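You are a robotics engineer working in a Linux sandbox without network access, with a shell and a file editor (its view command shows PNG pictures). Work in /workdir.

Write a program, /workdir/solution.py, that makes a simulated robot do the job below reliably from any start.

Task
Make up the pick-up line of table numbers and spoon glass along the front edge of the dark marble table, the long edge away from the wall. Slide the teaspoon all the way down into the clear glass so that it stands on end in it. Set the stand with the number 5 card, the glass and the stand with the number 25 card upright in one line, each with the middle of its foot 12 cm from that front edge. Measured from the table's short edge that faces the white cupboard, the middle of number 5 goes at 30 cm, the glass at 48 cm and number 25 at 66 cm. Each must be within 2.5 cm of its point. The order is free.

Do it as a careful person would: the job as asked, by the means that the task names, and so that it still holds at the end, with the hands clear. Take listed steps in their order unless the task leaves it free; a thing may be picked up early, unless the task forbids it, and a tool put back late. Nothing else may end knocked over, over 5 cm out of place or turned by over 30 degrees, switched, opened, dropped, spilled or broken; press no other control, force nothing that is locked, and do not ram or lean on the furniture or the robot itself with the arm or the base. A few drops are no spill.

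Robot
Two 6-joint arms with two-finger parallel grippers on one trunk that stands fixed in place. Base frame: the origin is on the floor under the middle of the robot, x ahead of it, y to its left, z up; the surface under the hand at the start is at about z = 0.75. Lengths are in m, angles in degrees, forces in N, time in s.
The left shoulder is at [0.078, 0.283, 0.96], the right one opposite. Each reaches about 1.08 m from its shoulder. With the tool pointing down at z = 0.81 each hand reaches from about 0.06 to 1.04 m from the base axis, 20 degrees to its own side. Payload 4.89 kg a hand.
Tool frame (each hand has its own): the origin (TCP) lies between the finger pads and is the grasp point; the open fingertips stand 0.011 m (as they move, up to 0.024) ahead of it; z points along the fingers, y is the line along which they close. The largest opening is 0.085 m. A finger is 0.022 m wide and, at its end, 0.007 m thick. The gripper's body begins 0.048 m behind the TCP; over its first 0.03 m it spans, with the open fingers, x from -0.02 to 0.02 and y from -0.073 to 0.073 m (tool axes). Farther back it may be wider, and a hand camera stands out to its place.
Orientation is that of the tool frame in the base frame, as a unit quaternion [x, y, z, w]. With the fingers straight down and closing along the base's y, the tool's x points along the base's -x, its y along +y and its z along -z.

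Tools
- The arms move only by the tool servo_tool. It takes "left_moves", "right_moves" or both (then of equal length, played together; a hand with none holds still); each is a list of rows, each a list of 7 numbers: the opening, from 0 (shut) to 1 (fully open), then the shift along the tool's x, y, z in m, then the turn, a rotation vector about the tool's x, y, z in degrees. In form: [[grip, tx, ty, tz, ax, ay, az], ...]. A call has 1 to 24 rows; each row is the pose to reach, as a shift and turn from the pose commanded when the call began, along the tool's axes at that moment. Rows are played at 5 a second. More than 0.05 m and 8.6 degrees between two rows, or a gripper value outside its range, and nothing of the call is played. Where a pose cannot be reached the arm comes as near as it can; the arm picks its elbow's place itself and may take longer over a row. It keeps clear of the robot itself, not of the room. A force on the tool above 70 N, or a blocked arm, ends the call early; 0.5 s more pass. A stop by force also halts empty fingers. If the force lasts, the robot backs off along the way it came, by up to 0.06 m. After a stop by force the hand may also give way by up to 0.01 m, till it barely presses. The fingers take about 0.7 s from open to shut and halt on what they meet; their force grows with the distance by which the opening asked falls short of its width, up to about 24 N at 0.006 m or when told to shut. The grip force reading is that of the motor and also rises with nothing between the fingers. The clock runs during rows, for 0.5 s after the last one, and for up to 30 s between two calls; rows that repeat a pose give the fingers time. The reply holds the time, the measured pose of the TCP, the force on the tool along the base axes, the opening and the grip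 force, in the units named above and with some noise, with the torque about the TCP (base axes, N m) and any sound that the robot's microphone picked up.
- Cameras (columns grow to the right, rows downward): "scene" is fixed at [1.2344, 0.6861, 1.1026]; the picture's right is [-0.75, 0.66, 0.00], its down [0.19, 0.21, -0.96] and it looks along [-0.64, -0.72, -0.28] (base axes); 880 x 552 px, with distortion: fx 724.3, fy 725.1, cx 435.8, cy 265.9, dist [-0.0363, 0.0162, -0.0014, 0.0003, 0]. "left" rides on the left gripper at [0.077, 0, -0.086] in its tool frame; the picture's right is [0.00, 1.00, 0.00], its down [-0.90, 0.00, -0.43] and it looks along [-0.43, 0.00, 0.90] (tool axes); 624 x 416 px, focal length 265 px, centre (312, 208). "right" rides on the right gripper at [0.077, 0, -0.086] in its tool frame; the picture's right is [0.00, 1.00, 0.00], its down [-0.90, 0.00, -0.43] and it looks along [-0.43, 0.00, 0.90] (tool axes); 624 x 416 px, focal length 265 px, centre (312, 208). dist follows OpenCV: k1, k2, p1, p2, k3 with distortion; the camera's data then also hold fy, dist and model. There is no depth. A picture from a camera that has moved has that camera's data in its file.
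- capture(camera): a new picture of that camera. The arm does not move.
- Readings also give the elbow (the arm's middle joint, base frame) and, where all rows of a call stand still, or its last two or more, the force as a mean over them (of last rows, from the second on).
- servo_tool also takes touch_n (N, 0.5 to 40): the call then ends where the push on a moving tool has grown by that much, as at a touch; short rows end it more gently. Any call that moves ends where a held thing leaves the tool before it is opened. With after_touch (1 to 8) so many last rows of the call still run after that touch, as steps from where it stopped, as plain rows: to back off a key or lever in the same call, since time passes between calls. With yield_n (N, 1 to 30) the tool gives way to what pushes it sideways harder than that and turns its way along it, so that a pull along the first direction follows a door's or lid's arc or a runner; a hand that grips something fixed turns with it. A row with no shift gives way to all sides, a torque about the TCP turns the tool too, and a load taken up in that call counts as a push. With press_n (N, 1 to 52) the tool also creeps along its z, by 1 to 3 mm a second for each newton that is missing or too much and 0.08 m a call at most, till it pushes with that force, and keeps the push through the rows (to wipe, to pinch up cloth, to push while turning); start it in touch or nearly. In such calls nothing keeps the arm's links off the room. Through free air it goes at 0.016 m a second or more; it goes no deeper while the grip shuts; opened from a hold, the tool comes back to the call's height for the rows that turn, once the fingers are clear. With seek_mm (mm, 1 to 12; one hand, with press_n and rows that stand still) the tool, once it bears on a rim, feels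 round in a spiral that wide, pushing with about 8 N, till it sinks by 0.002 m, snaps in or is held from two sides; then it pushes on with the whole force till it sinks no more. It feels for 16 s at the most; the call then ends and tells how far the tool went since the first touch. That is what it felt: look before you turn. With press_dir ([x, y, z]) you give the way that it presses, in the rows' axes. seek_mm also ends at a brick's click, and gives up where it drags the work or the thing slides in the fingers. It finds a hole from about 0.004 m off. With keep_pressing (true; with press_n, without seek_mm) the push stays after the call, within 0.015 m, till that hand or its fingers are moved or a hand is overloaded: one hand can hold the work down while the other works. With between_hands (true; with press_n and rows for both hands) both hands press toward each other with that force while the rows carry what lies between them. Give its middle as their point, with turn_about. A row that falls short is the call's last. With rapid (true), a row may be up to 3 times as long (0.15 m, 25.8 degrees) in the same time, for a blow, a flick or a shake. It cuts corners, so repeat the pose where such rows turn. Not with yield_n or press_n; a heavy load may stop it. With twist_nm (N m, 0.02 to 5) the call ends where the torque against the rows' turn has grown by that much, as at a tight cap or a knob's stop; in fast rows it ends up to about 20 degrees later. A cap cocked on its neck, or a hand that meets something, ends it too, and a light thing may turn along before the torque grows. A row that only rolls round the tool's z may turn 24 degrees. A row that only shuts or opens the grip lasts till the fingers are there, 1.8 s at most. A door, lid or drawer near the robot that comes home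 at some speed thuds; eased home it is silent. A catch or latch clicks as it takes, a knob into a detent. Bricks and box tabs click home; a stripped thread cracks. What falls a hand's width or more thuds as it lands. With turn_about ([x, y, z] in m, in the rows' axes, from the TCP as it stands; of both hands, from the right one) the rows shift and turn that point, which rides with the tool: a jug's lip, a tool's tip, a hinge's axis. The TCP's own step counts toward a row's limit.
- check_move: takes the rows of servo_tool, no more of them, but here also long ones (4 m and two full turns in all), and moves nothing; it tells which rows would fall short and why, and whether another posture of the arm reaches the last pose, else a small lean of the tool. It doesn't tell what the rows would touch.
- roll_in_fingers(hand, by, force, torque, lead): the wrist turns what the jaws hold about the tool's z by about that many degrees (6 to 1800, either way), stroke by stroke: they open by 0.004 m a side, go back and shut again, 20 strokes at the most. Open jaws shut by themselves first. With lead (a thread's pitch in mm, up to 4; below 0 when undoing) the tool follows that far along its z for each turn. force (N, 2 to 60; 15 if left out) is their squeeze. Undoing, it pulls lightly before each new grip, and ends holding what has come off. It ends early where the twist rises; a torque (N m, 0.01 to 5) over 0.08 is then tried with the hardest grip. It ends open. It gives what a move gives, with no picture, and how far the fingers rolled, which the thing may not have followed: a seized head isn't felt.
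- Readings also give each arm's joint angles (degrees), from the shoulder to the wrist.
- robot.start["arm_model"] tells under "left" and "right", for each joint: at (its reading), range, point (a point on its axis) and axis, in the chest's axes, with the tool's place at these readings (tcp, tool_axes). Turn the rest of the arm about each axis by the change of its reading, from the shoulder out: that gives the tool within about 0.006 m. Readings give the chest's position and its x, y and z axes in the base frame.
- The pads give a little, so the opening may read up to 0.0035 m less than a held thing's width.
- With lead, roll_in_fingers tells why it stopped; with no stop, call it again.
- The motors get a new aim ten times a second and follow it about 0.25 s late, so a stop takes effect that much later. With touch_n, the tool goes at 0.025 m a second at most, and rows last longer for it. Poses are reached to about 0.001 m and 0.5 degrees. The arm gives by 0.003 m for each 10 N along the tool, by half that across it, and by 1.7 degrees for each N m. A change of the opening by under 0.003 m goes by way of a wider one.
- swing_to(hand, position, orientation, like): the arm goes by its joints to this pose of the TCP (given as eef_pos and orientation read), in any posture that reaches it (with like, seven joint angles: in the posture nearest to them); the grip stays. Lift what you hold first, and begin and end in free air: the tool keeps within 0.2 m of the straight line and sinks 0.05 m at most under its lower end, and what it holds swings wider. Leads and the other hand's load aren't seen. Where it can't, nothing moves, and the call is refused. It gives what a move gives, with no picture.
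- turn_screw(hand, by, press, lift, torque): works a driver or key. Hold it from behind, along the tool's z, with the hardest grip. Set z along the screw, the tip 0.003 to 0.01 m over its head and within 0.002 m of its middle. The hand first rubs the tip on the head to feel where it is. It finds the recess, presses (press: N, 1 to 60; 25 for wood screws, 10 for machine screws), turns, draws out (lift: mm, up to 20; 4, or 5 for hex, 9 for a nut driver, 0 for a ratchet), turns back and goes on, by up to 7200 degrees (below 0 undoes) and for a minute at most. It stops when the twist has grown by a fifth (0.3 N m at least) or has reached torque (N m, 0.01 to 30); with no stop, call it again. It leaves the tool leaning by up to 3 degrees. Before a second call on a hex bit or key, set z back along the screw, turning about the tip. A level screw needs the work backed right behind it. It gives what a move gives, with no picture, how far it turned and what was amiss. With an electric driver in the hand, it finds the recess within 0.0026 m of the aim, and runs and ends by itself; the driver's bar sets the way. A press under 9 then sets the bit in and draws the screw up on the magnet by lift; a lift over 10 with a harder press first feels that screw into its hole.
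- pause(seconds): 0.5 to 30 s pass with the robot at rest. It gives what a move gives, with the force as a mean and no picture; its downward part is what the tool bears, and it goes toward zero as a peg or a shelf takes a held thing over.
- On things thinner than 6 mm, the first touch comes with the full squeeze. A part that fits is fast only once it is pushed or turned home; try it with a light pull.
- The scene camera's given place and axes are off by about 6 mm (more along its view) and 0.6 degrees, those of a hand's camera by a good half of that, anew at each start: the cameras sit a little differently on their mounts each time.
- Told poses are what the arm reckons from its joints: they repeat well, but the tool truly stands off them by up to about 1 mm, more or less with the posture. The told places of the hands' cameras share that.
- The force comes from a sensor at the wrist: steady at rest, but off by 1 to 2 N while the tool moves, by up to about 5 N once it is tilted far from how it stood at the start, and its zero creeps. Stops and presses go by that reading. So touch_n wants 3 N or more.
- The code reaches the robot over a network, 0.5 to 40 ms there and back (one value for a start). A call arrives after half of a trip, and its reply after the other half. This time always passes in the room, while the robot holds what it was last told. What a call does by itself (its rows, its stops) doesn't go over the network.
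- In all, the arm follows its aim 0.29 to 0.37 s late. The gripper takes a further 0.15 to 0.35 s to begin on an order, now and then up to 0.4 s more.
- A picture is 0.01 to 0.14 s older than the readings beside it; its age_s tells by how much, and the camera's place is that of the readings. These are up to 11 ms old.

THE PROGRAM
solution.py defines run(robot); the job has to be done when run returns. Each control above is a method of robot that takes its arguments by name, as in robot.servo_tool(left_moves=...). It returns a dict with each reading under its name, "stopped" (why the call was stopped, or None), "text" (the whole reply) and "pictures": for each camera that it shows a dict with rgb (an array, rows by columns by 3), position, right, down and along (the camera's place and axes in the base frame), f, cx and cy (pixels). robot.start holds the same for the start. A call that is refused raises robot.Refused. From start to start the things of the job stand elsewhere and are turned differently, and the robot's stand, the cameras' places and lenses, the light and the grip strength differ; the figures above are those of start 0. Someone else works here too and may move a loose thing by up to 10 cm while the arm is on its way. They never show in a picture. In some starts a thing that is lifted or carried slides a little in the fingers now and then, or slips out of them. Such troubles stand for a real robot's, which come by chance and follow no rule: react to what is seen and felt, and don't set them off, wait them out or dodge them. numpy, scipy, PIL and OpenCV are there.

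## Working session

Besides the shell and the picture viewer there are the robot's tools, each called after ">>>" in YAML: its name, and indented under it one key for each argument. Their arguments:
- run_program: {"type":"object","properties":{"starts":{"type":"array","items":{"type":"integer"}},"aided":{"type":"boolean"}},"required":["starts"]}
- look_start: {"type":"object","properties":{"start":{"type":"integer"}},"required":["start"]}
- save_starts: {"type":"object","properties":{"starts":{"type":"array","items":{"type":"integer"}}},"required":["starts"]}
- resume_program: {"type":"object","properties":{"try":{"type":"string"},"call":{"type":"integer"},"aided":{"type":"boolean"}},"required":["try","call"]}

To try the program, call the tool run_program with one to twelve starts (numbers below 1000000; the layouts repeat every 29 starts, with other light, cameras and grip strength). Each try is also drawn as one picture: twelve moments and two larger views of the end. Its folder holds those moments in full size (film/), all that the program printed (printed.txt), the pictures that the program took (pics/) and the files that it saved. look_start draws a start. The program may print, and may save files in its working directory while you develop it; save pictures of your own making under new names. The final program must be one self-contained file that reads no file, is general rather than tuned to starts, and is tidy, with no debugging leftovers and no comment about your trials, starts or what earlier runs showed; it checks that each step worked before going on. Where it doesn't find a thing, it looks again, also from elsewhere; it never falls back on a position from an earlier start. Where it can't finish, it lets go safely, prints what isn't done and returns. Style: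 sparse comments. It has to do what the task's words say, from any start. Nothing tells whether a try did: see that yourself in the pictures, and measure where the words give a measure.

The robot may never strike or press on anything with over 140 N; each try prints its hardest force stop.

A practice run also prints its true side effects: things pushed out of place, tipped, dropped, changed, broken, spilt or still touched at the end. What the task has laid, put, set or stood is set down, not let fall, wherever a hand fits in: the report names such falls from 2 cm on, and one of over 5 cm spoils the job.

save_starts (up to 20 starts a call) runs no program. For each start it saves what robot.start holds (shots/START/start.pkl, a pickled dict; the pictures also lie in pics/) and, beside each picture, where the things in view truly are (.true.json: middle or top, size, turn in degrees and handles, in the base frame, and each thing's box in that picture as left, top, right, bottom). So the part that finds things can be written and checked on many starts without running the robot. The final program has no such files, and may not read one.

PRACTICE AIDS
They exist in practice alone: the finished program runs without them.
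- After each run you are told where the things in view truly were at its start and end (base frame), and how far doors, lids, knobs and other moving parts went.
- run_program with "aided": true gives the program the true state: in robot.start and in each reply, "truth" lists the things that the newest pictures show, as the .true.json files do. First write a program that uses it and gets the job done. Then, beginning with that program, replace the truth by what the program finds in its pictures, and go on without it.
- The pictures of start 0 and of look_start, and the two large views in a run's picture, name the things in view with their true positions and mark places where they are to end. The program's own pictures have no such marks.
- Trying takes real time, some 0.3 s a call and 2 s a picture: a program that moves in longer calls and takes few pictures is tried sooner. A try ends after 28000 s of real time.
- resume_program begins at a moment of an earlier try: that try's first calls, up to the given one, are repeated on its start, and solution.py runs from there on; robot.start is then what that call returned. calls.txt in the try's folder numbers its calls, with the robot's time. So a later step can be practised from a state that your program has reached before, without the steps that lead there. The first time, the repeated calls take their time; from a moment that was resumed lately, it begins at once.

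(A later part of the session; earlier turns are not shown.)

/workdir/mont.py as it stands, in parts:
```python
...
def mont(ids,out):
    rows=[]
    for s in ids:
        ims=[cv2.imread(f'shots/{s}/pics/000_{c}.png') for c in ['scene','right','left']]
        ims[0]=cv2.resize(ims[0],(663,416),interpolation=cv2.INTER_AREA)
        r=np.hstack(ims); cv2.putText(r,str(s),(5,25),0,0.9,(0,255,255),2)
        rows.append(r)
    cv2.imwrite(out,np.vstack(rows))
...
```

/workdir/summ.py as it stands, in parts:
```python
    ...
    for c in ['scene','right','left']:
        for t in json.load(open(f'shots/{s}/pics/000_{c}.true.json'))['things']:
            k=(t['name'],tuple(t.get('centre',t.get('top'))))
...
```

View /workdir/m1.png

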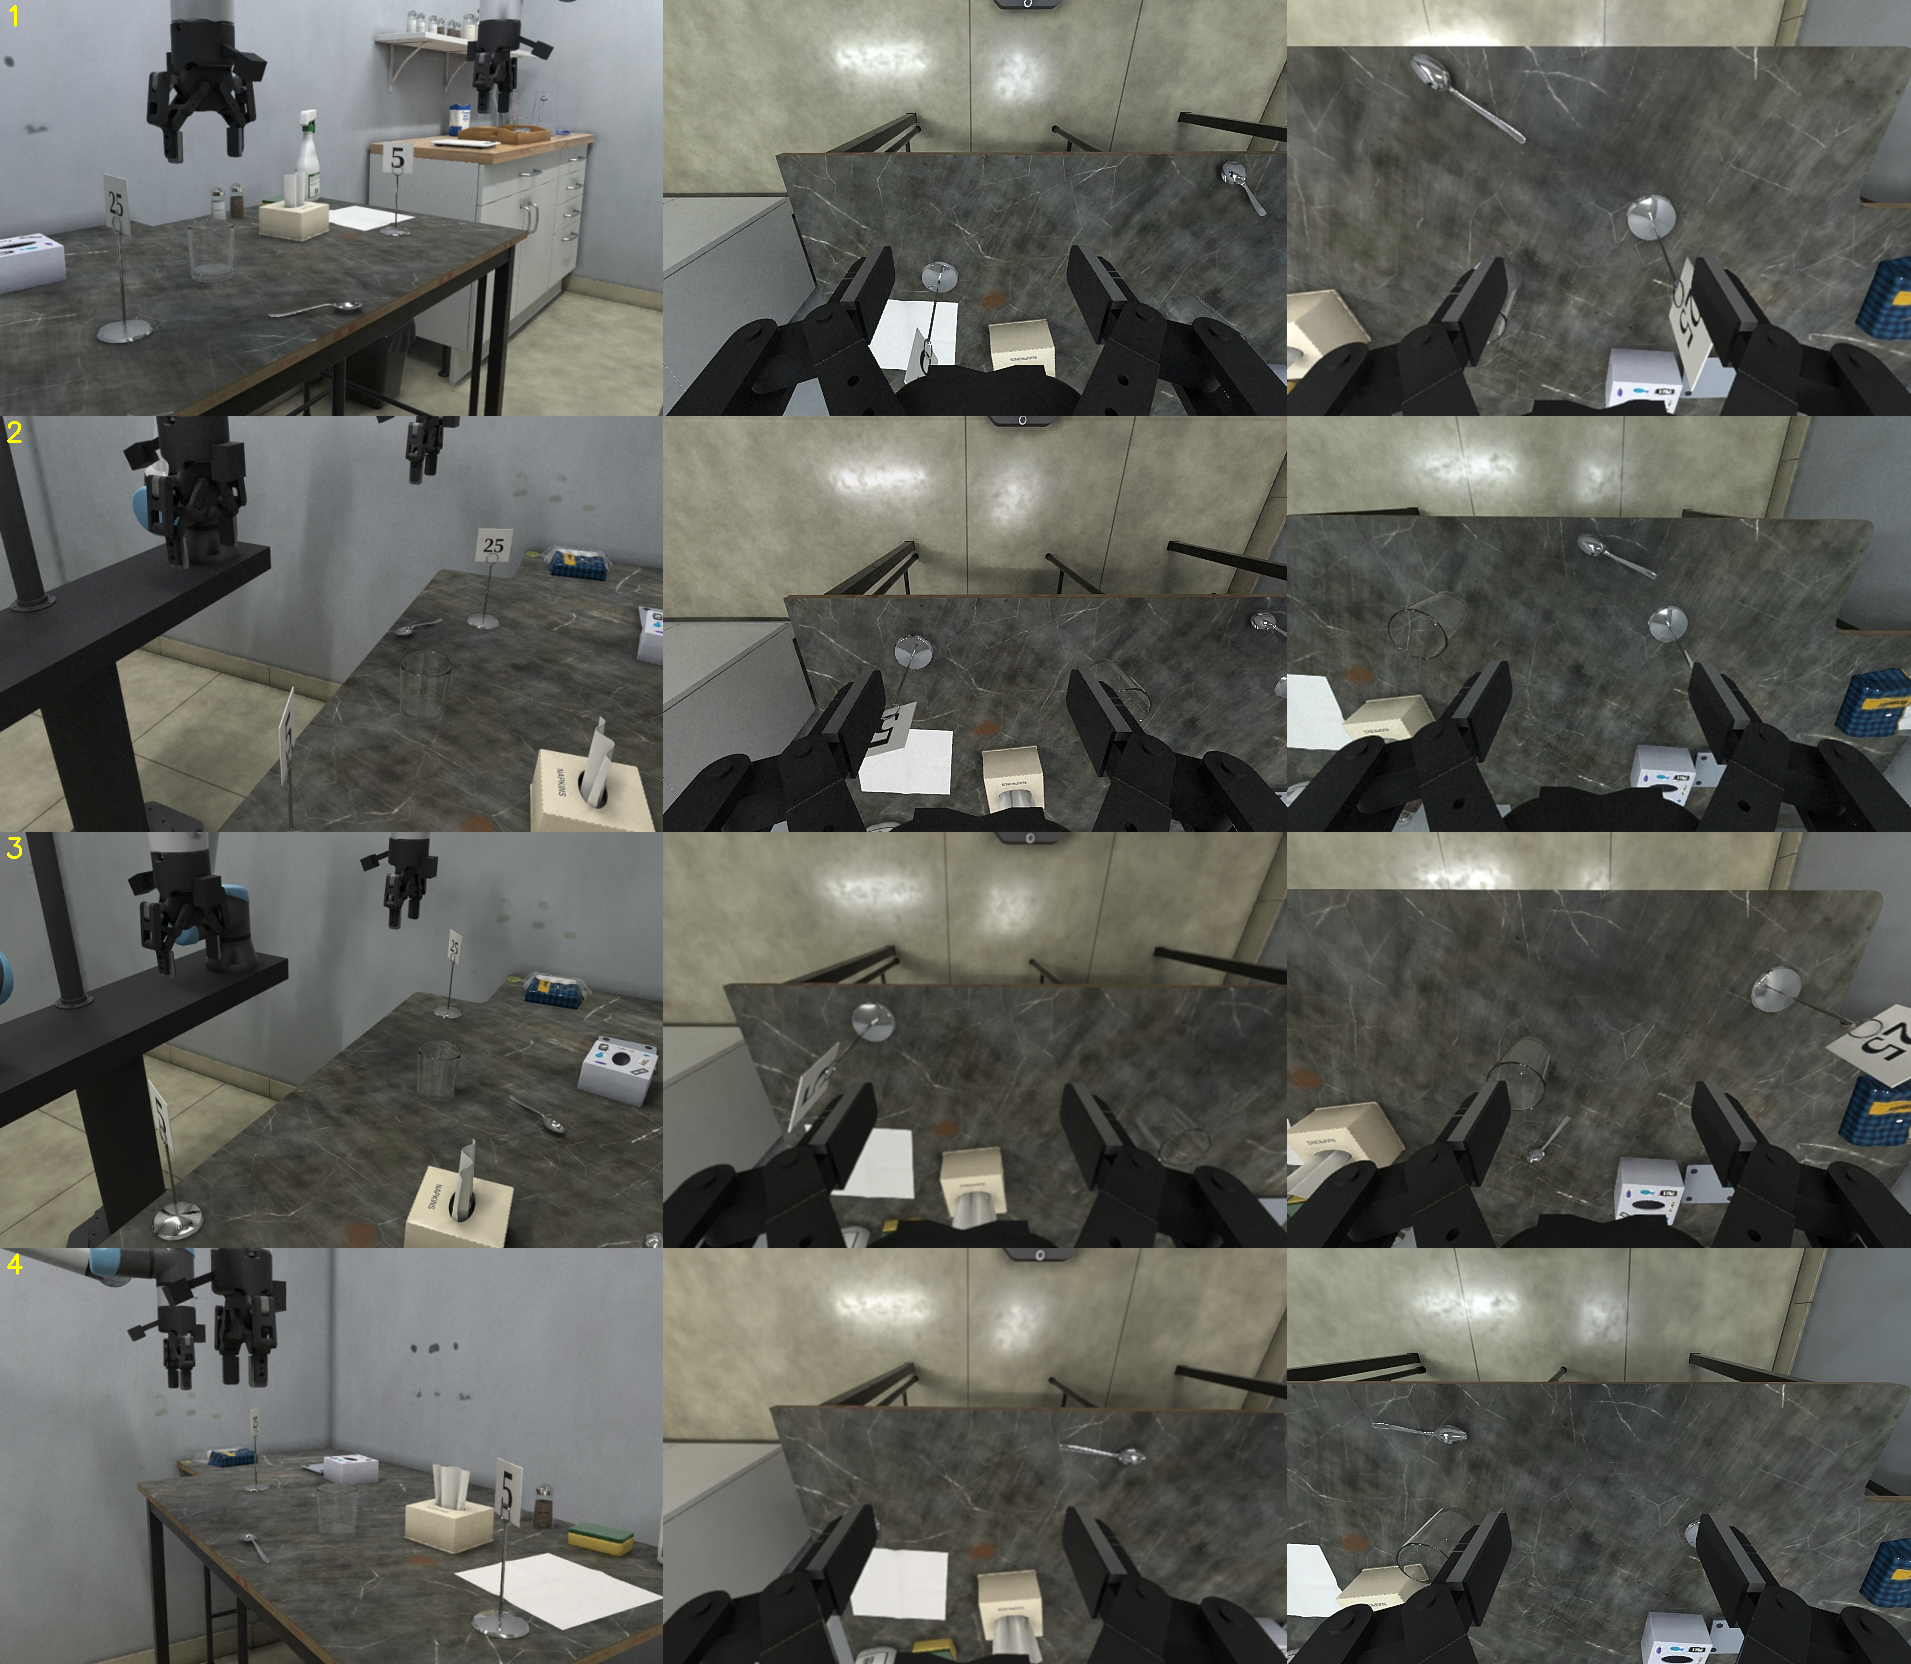

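View /workdir/m2.png

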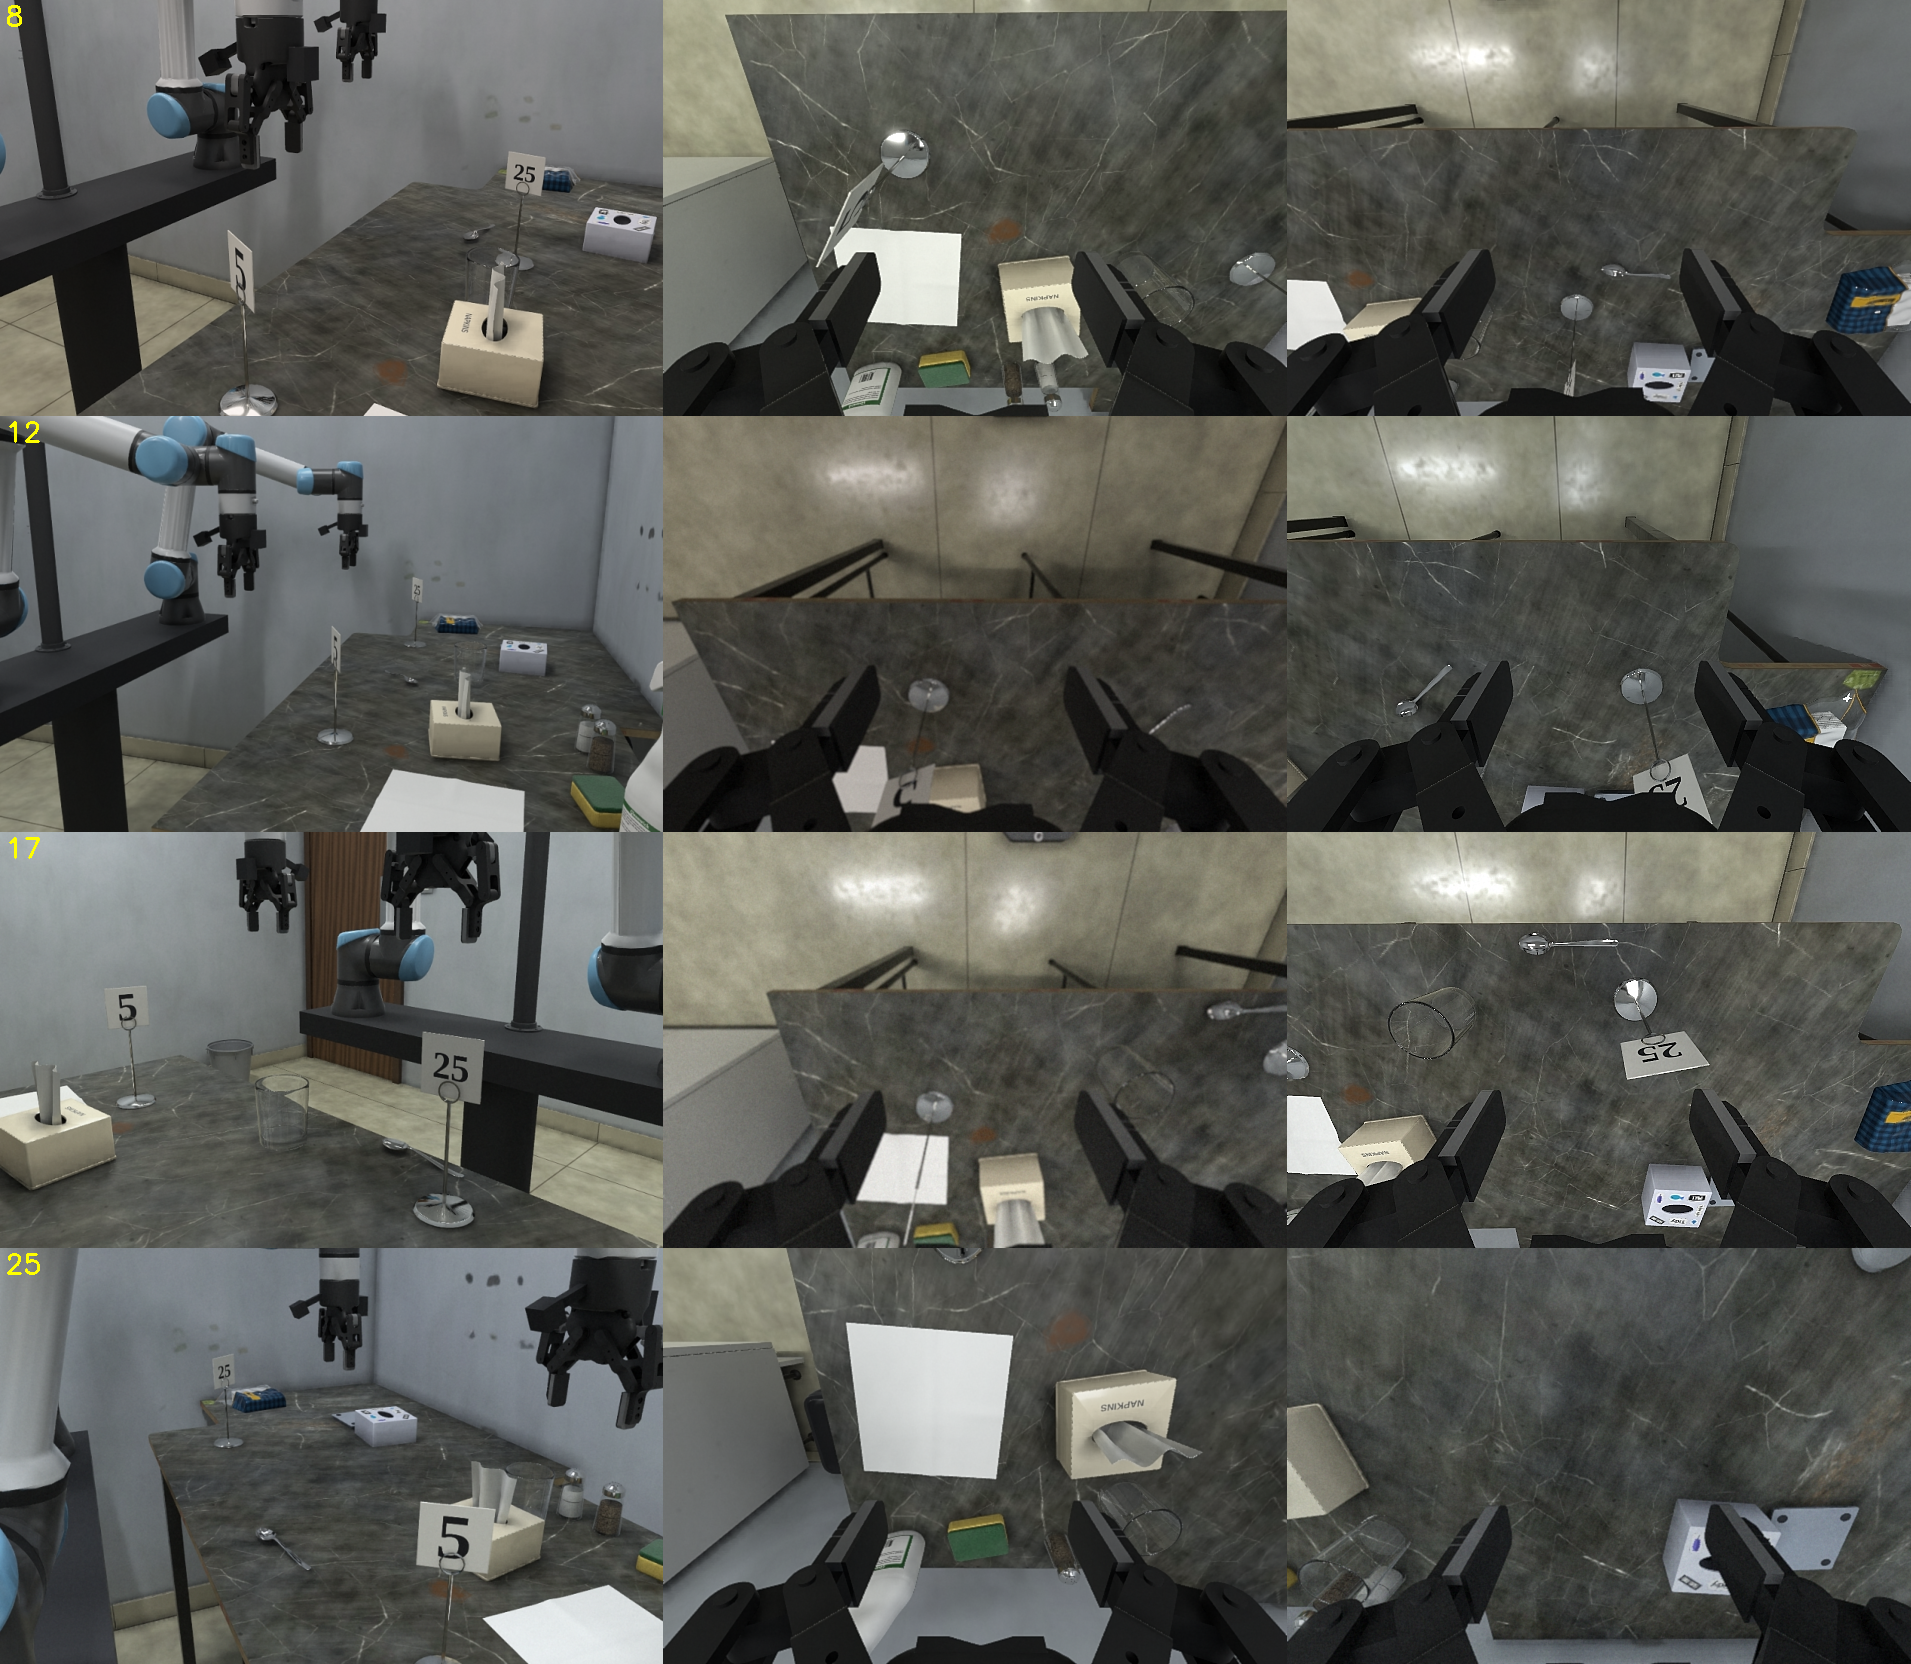

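```bash
cd /workdir; cat > zoom.py <<'E'
import cv2,json,numpy as np
def crops(name,n,out,H=420):
    L=[]
    for s in range(40):
        for c in ['scene','left','right']:
            for t in json.load(open(f'shots/{s}/pics/000_{c}.true.json'))['things']:
                if t['name']==name and 'box' in t:
                    b=t['box']; im=cv2.imread(f'shots/{s}/pics/000_{c}.png')
                    if b[0]<3 or b[1]<3 or b[2]>im.shape[1]-3 or b[3]>im.shape[0]-3: continue
                    L.append((max(b[2]-b[0],b[3]-b[1]),s,c,im[max(0,b[1]-8):b[3]+8,max(0,b[0]-8):b[2]+8]))
    L.sort(key=lambda a:-a[0])
    ims=[]
    for a,s,c,im in L[:n]:
        k=H/max(im.shape[:2]); im=cv2.resize(im,None,fx=k,fy=k,interpolation=cv2.INTER_CUBIC)
        pad=np.zeros((H+2,im.shape[1],3),np.uint8); pad[:im.shape[0]]=im
        cv2.putText(pad,f'{s}{c[0]}',(3,15),0,0.5,(0,255,255),1); ims.append(pad)
    return np.hstack(ims)
r=[crops('table number',7,'',600),crops('tumbler',5,''),crops('teaspoon',4,'')]
W=max(x.shape[1] for x in r)
cv2.imwrite('z.png',np.vstack([np.pad(x,((0,0),(0,W-x.shape[1]),(0,0))) for x in r]))
E
python3 zoom.py
```

```text
(no output)
```

View /workdir/z.png

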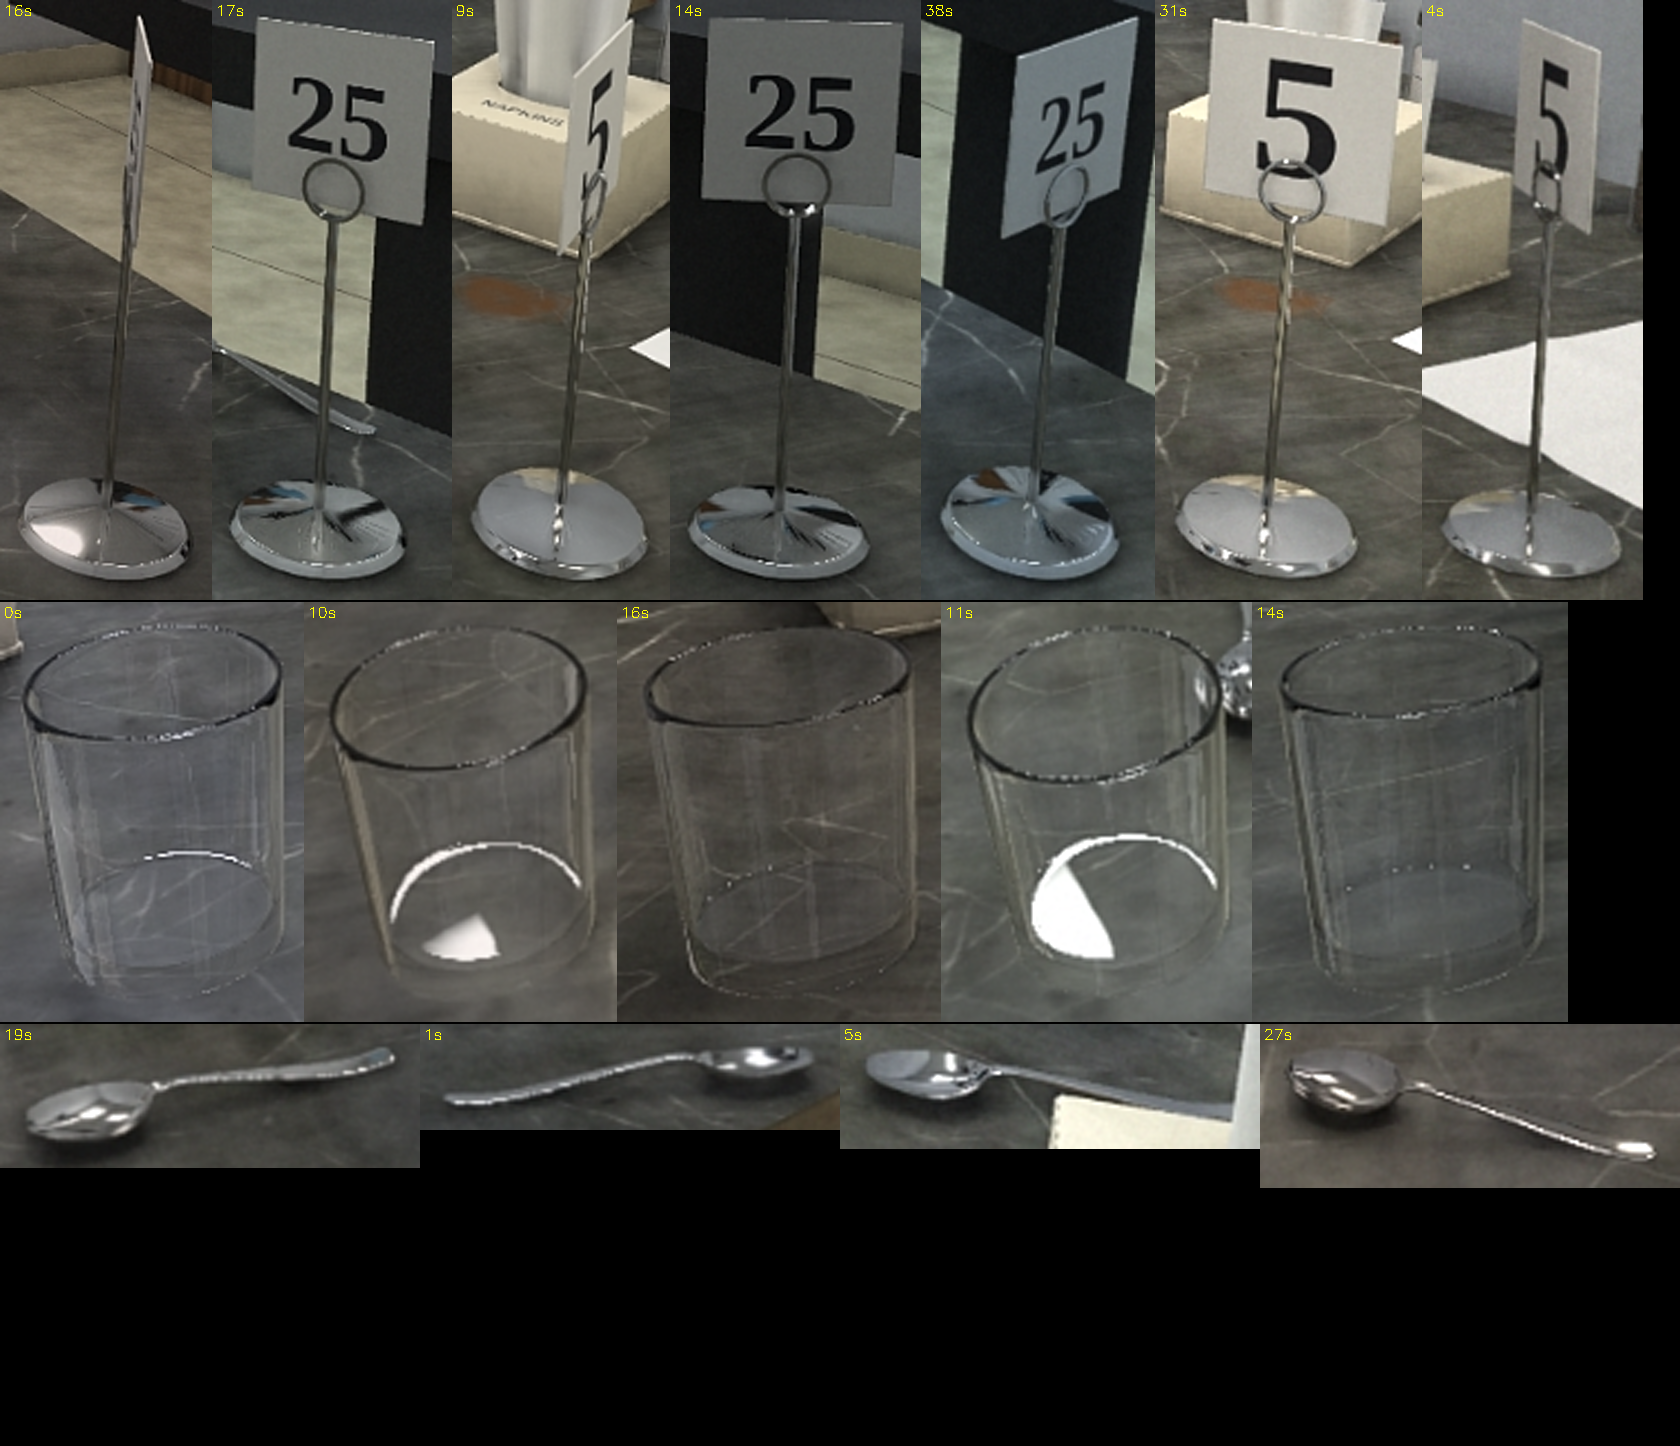

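```bash
cd /workdir; cat > solution.py <<'E'
import numpy as np, pickle, time
from scipy.spatial.transform import Rotation as Rot, Slerp

def tool_rot(yaw, tilt):
    return Rot.from_euler('z', yaw, degrees=True) * Rot.from_euler('y', 180 - tilt, degrees=True)

class Bot:
    def __init__(s, robot):
        s.r = robot; s.last = robot.start
        s.pose = {h: (np.array(s.last[h+'_eef_pos']), Rot.from_quat(s.last[h+'_orientation'])) for h in ('left','right')}
        s.grip = {'left':1.0,'right':1.0}
    def move(s, **goals):
        n = 1
        for h,(p,R) in goals.items():
            p0,R0 = s.pose[h]
            n = max(n, int(np.ceil(max(np.linalg.norm(p-p0)/0.04, np.degrees((R0.inv()*R).magnitude())/7))))
        paths = {}
        for h,(p,R) in goals.items():
            p0,R0 = s.pose[h]; rv=(R0.inv()*R).as_rotvec()
            paths[h] = [(p0+(p-p0)*t, R0*Rot.from_rotvec(rv*t)) for t in np.arange(1,n+1)/n]
        for i in range(0,n,23):
            a={}
            for h in goals:
                p0,R0=s.pose[h]
                seg=paths[h][i:i+23]; seg=seg+[seg[-1]]
                a[h+'_moves']=[[s.grip[h],*map(float,R0.inv().apply(p-p0)),*map(float,(R0.inv()*R).as_rotvec(degrees=True))] for p,R in seg]
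                s.pose[h]=seg[-1]
            t=time.time(); s.last=s.r.servo_tool(**a); print('servo',time.time()-t, list(s.last['pictures']), s.last['stopped'])
        return s.last

def run(robot):
    b=Bot(robot); data=[robot.start]
    T=[t for t in robot.start['truth'] if t['name']=='dark marble table'][0]['top']
    fx=T[0]-0.351; ey=T[1]-0.602
    b.move(**{h:(b.pose[h][0]*[1,1,0]+[0,0,1.12],b.pose[h][1]) for h in b.pose})
    print(b.last['text'])
    for dx,tilt,yr,yl in [(0.12,10,0.15,0.75),(0.12,10,0.40,1.0),(0.33,15,0.42,1.0),(0.33,15,0.15,0.72)]:
        r=b.move(left=(np.array([fx+dx,ey+yl,1.12]),tool_rot(0,tilt)),right=(np.array([fx+dx,ey+yr,1.12]),tool_rot(0,tilt)))
        data.append(r)
        print(r['text'])
    t=time.time(); r=robot.capture(camera='left'); print('cap',time.time()-t, r['text'], list(r['pictures'])); data.append(r)
    print(robot.check_move(left_moves=[[1,-0.5,0,0,0,0,0]]))
    pickle.dump(data,open('data.pkl','wb'))
E
```

```text
(no output)
```

>>> run_program:
  starts: [0]
  aided: true

```text
start 0: the program ran to its end; ended at 10 s after 7 calls; force stops 0; side effects: none; picture: runs/003_start0/film.png
truly, at the start (base frame, m): teaspoon middle [0.728, -0.017, 0.757], turned -119.0 degrees; glass top [0.989, 0.191, 0.762], turned -61.0 degrees; tumbler middle [0.989, 0.191, 0.796], turned -61.0 degrees; dark marble table top [0.951, 0.124, 0.75], turned -90.0 degrees; table number middle [0.633, 0.168, 0.855], turned -158.0 degrees; table number middle [0.721, -0.309, 0.855], turned -180.0 degrees; standing paper napkin middle [0.999, -0.09, 0.84], its own corners [[0.998, -0.058, 0.79], [1.003, -0.122, 0.79], [1.005, -0.132, 0.888], [0.992, -0.049, 0.888]], 8% lying open
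truly, at the end (base frame, m): teaspoon middle [0.728, -0.017, 0.757], turned -119.0 degrees; glass top [0.989, 0.191, 0.762], turned -61.0 degrees; tumbler middle [0.989, 0.191, 0.796], turned -61.0 degrees; dark marble table top [0.951, 0.124, 0.75], turned -90.0 degrees; table number middle [0.633, 0.168, 0.855], turned -158.0 degrees; table number middle [0.721, -0.309, 0.855], turned -180.0 degrees; open paper napkin middle [0.99, -0.33, 0.751], its own corners [[0.893, -0.218, 0.75], [0.878, -0.427, 0.75], [1.087, -0.442, 0.75], [1.102, -0.233, 0.75]], 100% lying open; standing paper napkin middle [0.999, -0.09, 0.84], its own corners [[0.998, -0.058, 0.79], [1.003, -0.122, 0.79], [1.005, -0.132, 0.888], [0.992, -0.049, 0.888]], 8% lying open; spray bottle trigger middle [1.252, -0.445, 0.975], turned to -0.0 degrees (shut 0.0, open 20.0); full napkin box middle [1.0, -0.09, 0.785], turned -82.0 degrees; boxed napkin stack middle [1.0, -0.09, 0.772]
truly, parts that move: spray bottle trigger turns from 0 (shut) to 20 (open) degrees: -0 at the start, -0 to -0 on the way, -0 at the end
 47.0, 98.8, 89.1, -3.6]
right_elbow: [0.3208, -0.4301, 1.296]
left joints allow a turn about the tool's z of: [170.0, -170.0]
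right joints allow a turn about the tool's z of: [170.0, -170.0]
chest position: [-0.0, -0.0001, 0.9599]
chest axes: [[1.0, -0.0002, 0.0], [0.0002, 1.0, -0.0001], [0.0, 0.0001, 1.0]]
cap 0.6341545581817627 taken ['left']
{'stopped': None, 'text': 'left hand would fall short: row 1 (row 1: joint 3 at its end (1 is at the shoulder); short by 0.461 m and 0.0 degrees; no clear posture reaches the last pose from here)', 'left hand would fall short': 'row 1 (row 1: joint 3 at its end (1 is at the shoulder); short by 0.461 m and 0.0 degrees; no clear posture reaches the last pose from here)', 'truth': [{'name': 'teaspoon', 'centre': [0.728, -0.017, 0.757], 'size': [0.14, 0.029, 0.014], 'yaw': -119.0, 'tilt': 0, 'foot_top_z': [0.75, 0.764], 'handles': [[0.737, 0.0, 0.757]]}, {'name': 'glass', 'top': [0.989, 0.191, 0.762], 'size': [0.049, 0.049], 'yaw': -61.0}, {'name': 'tumbler', 'centre': [0.989, 0.191, 0.796], 'size': [0.08, 0.078, 0.092], 'yaw': -61.0, 'tilt': 0, 'foot_top_z': [0.75, 0.842]}, {'name': 'dark marble table', 'top': [0.951, 0.124, 0.75], 'size': [1.204, 0.702], 'yaw': -90.0}, {'name': 'table number', 'centre': [0.633, 0.168, 0.855], 'size': [0.071, 0.071, 0.21], 'yaw': -158.0, 'tilt': 0, 'foot_top_z': [0.75, 0.96]}, {'name': 'table number', 'centre': [0.721, -0.309, 0.855], 'size': [0.071, 0.071, 0.21], 'yaw': -180.0, 'tilt': 0, 'foot_top_z': [0.75, 0.96]}, {'name': 'open paper napkin', 'centre': [0.99, -0.33, 0.751], 'corners': [[1.102, -0.233, 0.75], [0.893, -0.218, 0.75], [0.878, -0.427, 0.75], [1.087, -0.442, 0.75]], 'top_z': 0.753, 'own_corners': [[0.893, -0.218, 0.75], [0.878, -0.427, 0.75], [1.087, -0.442, 0.75], [1.102, -0.233, 0.75]], 'lies_open': 1.0}, {'name': 'standing paper napkin', 'centre': [0.999, -0.09, 0.84], 'corners': [[1.005, -0.132, 0.888],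 [0.992, -0.049, 0.888], [0.992, -0.049, 0.888], [1.005, -0.132, 0.888]], 'top_z': 0.891, 'own_corners': [[0.998, -0.058, 0.79], [1.003, -0.122, 0.79], [1.005, -0.132, 0.888], [0.992, -0.049, 0.888]], 'lies_open': 0.08}, {'name': 'full napkin box', 'centre': [1.0, -0.09, 0.785], 'size': [0.116, 0.116, 0.06], 'yaw': -82.0, 'tilt': 180, 'foot_top_z': [0.755, 0.815]}, {'name': 'boxed napkin stack', 'centre': [1.0, -0.09, 0.772], 'corners': [[1.058, -0.134, 0.777], [1.044, -0.033, 0.788], [0.942, -0.046, 0.788], [0.956, -0.148, 0.779]], 'top_z': 0.789}], 'pictures': {}}
```

```bash
cd /workdir; ls -R runs/003_start0 | head -70; cat runs/003_start0/calls.txt | cut -c1-200; head -c 3500 runs/003_start0/printed.txt; grep servo runs/003_start0/printed.txt
```

```text
runs/003_start0:
calls.txt
data.pkl
film
film.png
pics
printed.txt
solution.py

runs/003_start0/film:
00_0s.png
01_0s.png
02_0s.png
03_6s.png
04_6s.png
05_6s.png
06_6s.png
07_6s.png
08_6s.png
09_10s.png
10_10s.png
11_10s.png

runs/003_start0/pics:
000_left.json
000_left.png
000_right.json
000_right.png
000_scene.json
000_scene.png
007_left.json
007_left.png
1 1.8 s servo_tool
2 3.5 s servo_tool
3 5.8 s servo_tool
4 7.8 s servo_tool
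5 10.3 s servo_tool
6 10.3 s capture
7 10.3 s check_move
servo 1.2387721538543701 [] None
clock: 1.8
left_eef_pos: [0.6367, 0.3621, 1.12]
left_orientation: [-0.001, 1.0, -0.001, 0.001]
left_ft_force: [0.2, 0.1, -0.3]
left_moment: [-0.01, 0.01, -0.01]
left_opening: 0.0853
left_grasp_force: 0.0
left_joint angles: [-7.7, 9.7, 0.0, 82.8, 92.6, 89.9, -7.6]
left_elbow: [0.1321, 0.4231, 1.379]
right_eef_pos: [0.6574, -0.2428, 1.1201]
right_orientation: [0.0, 1.0, 0.0, 0.0]
right_ft_force: [0.1, -0.3, -0.6]
right_moment: [0.02, 0.02, 0.01]
right_opening: 0.0853
right_grasp_force: 0.0
right_joint angles: [4.1, 15.9, 0.0, 75.0, 90.9, 90.0, 4.1]
right_elbow: [0.1761, -0.4049, 1.3689]
left joints allow a turn about the tool's z of: [160.0, -180.0]
right joints allow a turn about the tool's z of: [170.0, -180.0]
chest position: [-0.0, -0.0001, 0.9599]
chest axes: [[1.0, 0.0, 0.0], [0.0, 1.0, 0.0], [0.0, 0.0, 1.0]]
servo 1.404698371887207 [] None
clock: 3.5
left_eef_pos: [0.7198, 0.2722, 1.1196]
left_orientation: [-0.002, 0.997, 0.0, 0.084]
left_ft_force: [-0.5, -0.2, -0.5]
left_moment: [0.05, -0.09, 0.01]
left_opening: 0.0853
left_grasp_force: 0.0
left_joint angles: [1.3, 18.2, 0.0, 75.1, 102.8, 90.3, 1.4]
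left_elbow: [0.1919, 0.4101, 1.364]
right_eef_pos: [0.7204, -0.3284, 1.1199]
right_orientation: [-0.001, 0.996, 0.0, 0.087]
right_ft_force: [0.5, -1.1, -0.8]
right_moment: [0.15, 0.04, 0.05]
right_opening: 0.0853
right_grasp_force: 0.1
right_joint angles: [-4.0, 16.5, 0.0, 77.4, 103.8, 89.3, -4.0]
right_elbow: [0.181, -0.4208, 1.3669]
left joints allow a turn about the tool's z of: [170.0, -170.0]
right joints allow a turn about the tool's z of: [170.0, -170.0]
chest position: [-0.0, 0.0, 0.9599]
chest axes: [[1.0, -0.0001, 0.0], [0.0001, 1.0, -0.0001], [0.0, 0.0001, 1.0]]
servo 1.3262443542480469 [] None
clock: 5.8
left_eef_pos: [0.7198, 0.5223, 1.12]
left_orientation: [-0.001, 0.996, 0.0, 0.087]
left_ft_force: [-0.2, -0.1, -0.7]
left_moment: [0.03, -0.04, 0.0]
left_opening: 0.0853
left_grasp_force: 0.2
left_joint angles: [-21.7, 16.7, 0.0, 76.9, 102.9, 86.4, -21.3]
left_elbow: [0.1761, 0.4591, 1.367]
right_eef_pos: [0.7197, -0.0778, 1.1194]
right_orientation: [-0.001, 0.996, -0.001, 0.087]
right_ft_force: [0.6, -0.4, -0.6]
right_moment: [0.05, 0.05, 0.05]
right_opening: 0.0853
right_grasp_force: 0.0
right_joint angles: [18.1, 28.5, 0.0, 60.4, 98.4, 93.2, 17.7]
right_elbow: [0.251, -0.35, 1.3339]
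left joints allow a turn about the tool's z of: [150.0, -190.0]
right joints allow a turn about the tool's z of: [150.0, -190.0]
chest position: [-0.0, -0.0001, 0.9599]
chest axes: [[1.0, 0.0001, 0.0], [-0.0001, 1.0, 0.0001], [0.0, -0.0001, 1.0]]
servo 1.8982152938842773 [] None
clock: 7.8
left_eef_pos: [0.8945, 0.5223, 1.1195]
left_orientation: [-0.001, 0.992, 0.0, 0.124]
left_ft_force: [0.0, -0.7, -0.2]
left_moment: [0.11, -0.01, 0.02]
left_opening: 0.0853
left_grasp_force: 0.0
left_joint angles: [-17.4, 42.1, 0.0, 39.7, 95.4, 85.9, -16.7]
left_elbow: [0.334, 0.498, 1.2751]
right_eef_pos: [0.8741, -0.0635, 1.1195]
right_orientation: [-0.001, 0.993, 0.0, 0.122]
right_ft_force: [1.0, -0.7, -0.7]
right_moment: [0.1, 0.12, 0.06]
right_opening: 0.0853
right_grasp_force: 0.1
right_joint angles: [16.0, 61.2, 0.0, 3.6, 78.3, 93.8, 15.5]
right_elbow: [0.416, -0.3101, 1.1639]
right hand out of reach, approached as far as the arm can: row 5 (row 5: joint 3 at its end (1 is at the shoulder); short by 0.021 m and 0.0 degrees)
left joints allow a turn about the tool's z of: [150.0, -190.0]
right joints allow a turn about servo 1.2387721538543701 [] None
servo 1.404698371887207 [] None
servo 1.3262443542480469 [] None
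servo 1.8982152938842773 [] None
servo 1.458472490310669 [] None
```

View /workdir/runs/003_start0/film.png

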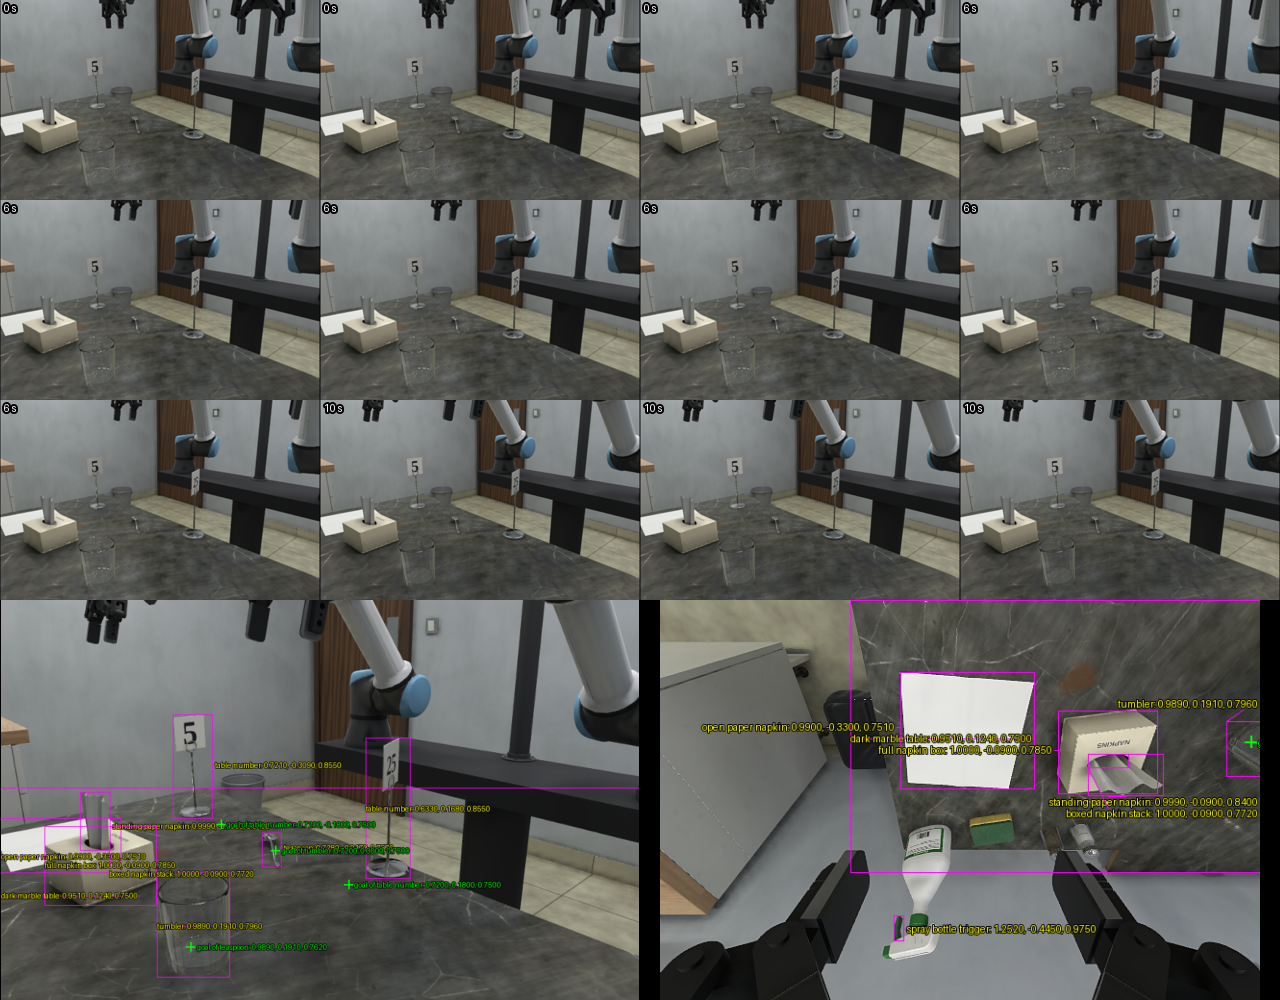

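```bash
cd /workdir; python3 - <<'E'
s=open('solution.py').read()
s=s[:s.index('def run(robot)')].replace("; print('servo',time.time()-t, list(s.last['pictures']), s.last['stopped'])","")
s+='''
def run(robot):
    b=Bot(robot); data=[]
    T=[t for t in robot.start['truth'] if t['name']=='dark marble table'][0]['top']
    fx=T[0]-0.351; ey=T[1]-0.602
    b.move(**{h:(b.pose[h][0]*[1,1,0]+[0,0,1.10],b.pose[h][1]) for h in b.pose})
    def shoot():
        for h in ('right','left'):
            r=robot.capture(camera=h); p=r['pictures'][h]; p['hand']=h; p['truth']=r['truth']
            p['tcp']=b.last[h+'_eef_pos']; p['quat']=b.last[h+'_orientation']; p['joints']=b.last[h+'_joint angles']; data.append(p)
    b.move(left=(np.array([0.56,0.25,1.12]),tool_rot(0,-15)),right=(np.array([0.56,-0.35,1.12]),tool_rot(0,-15)))
    shoot()
    for dx,tilt,yr,yl in [(0.11,-8,0.13,0.70),(0.11,-8,0.41,0.98),(0.31,8,0.41,0.98),(0.31,8,0.13,0.70)]:
        x=min(fx+dx,0.85)
        r=b.move(left=(np.array([x,ey+yl,1.07]),tool_rot(0,tilt)),right=(np.array([x,ey+yr,1.07]),tool_rot(0,tilt)))
        if 'reach' in r['text']: print('short')
        shoot()
    pickle.dump(dict(views=data,start=robot.start),open('data.pkl','wb'))
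'''
open('solution.py','w').write(s)
E
cp solution.py collect1.py
```

```text
(no output)
```

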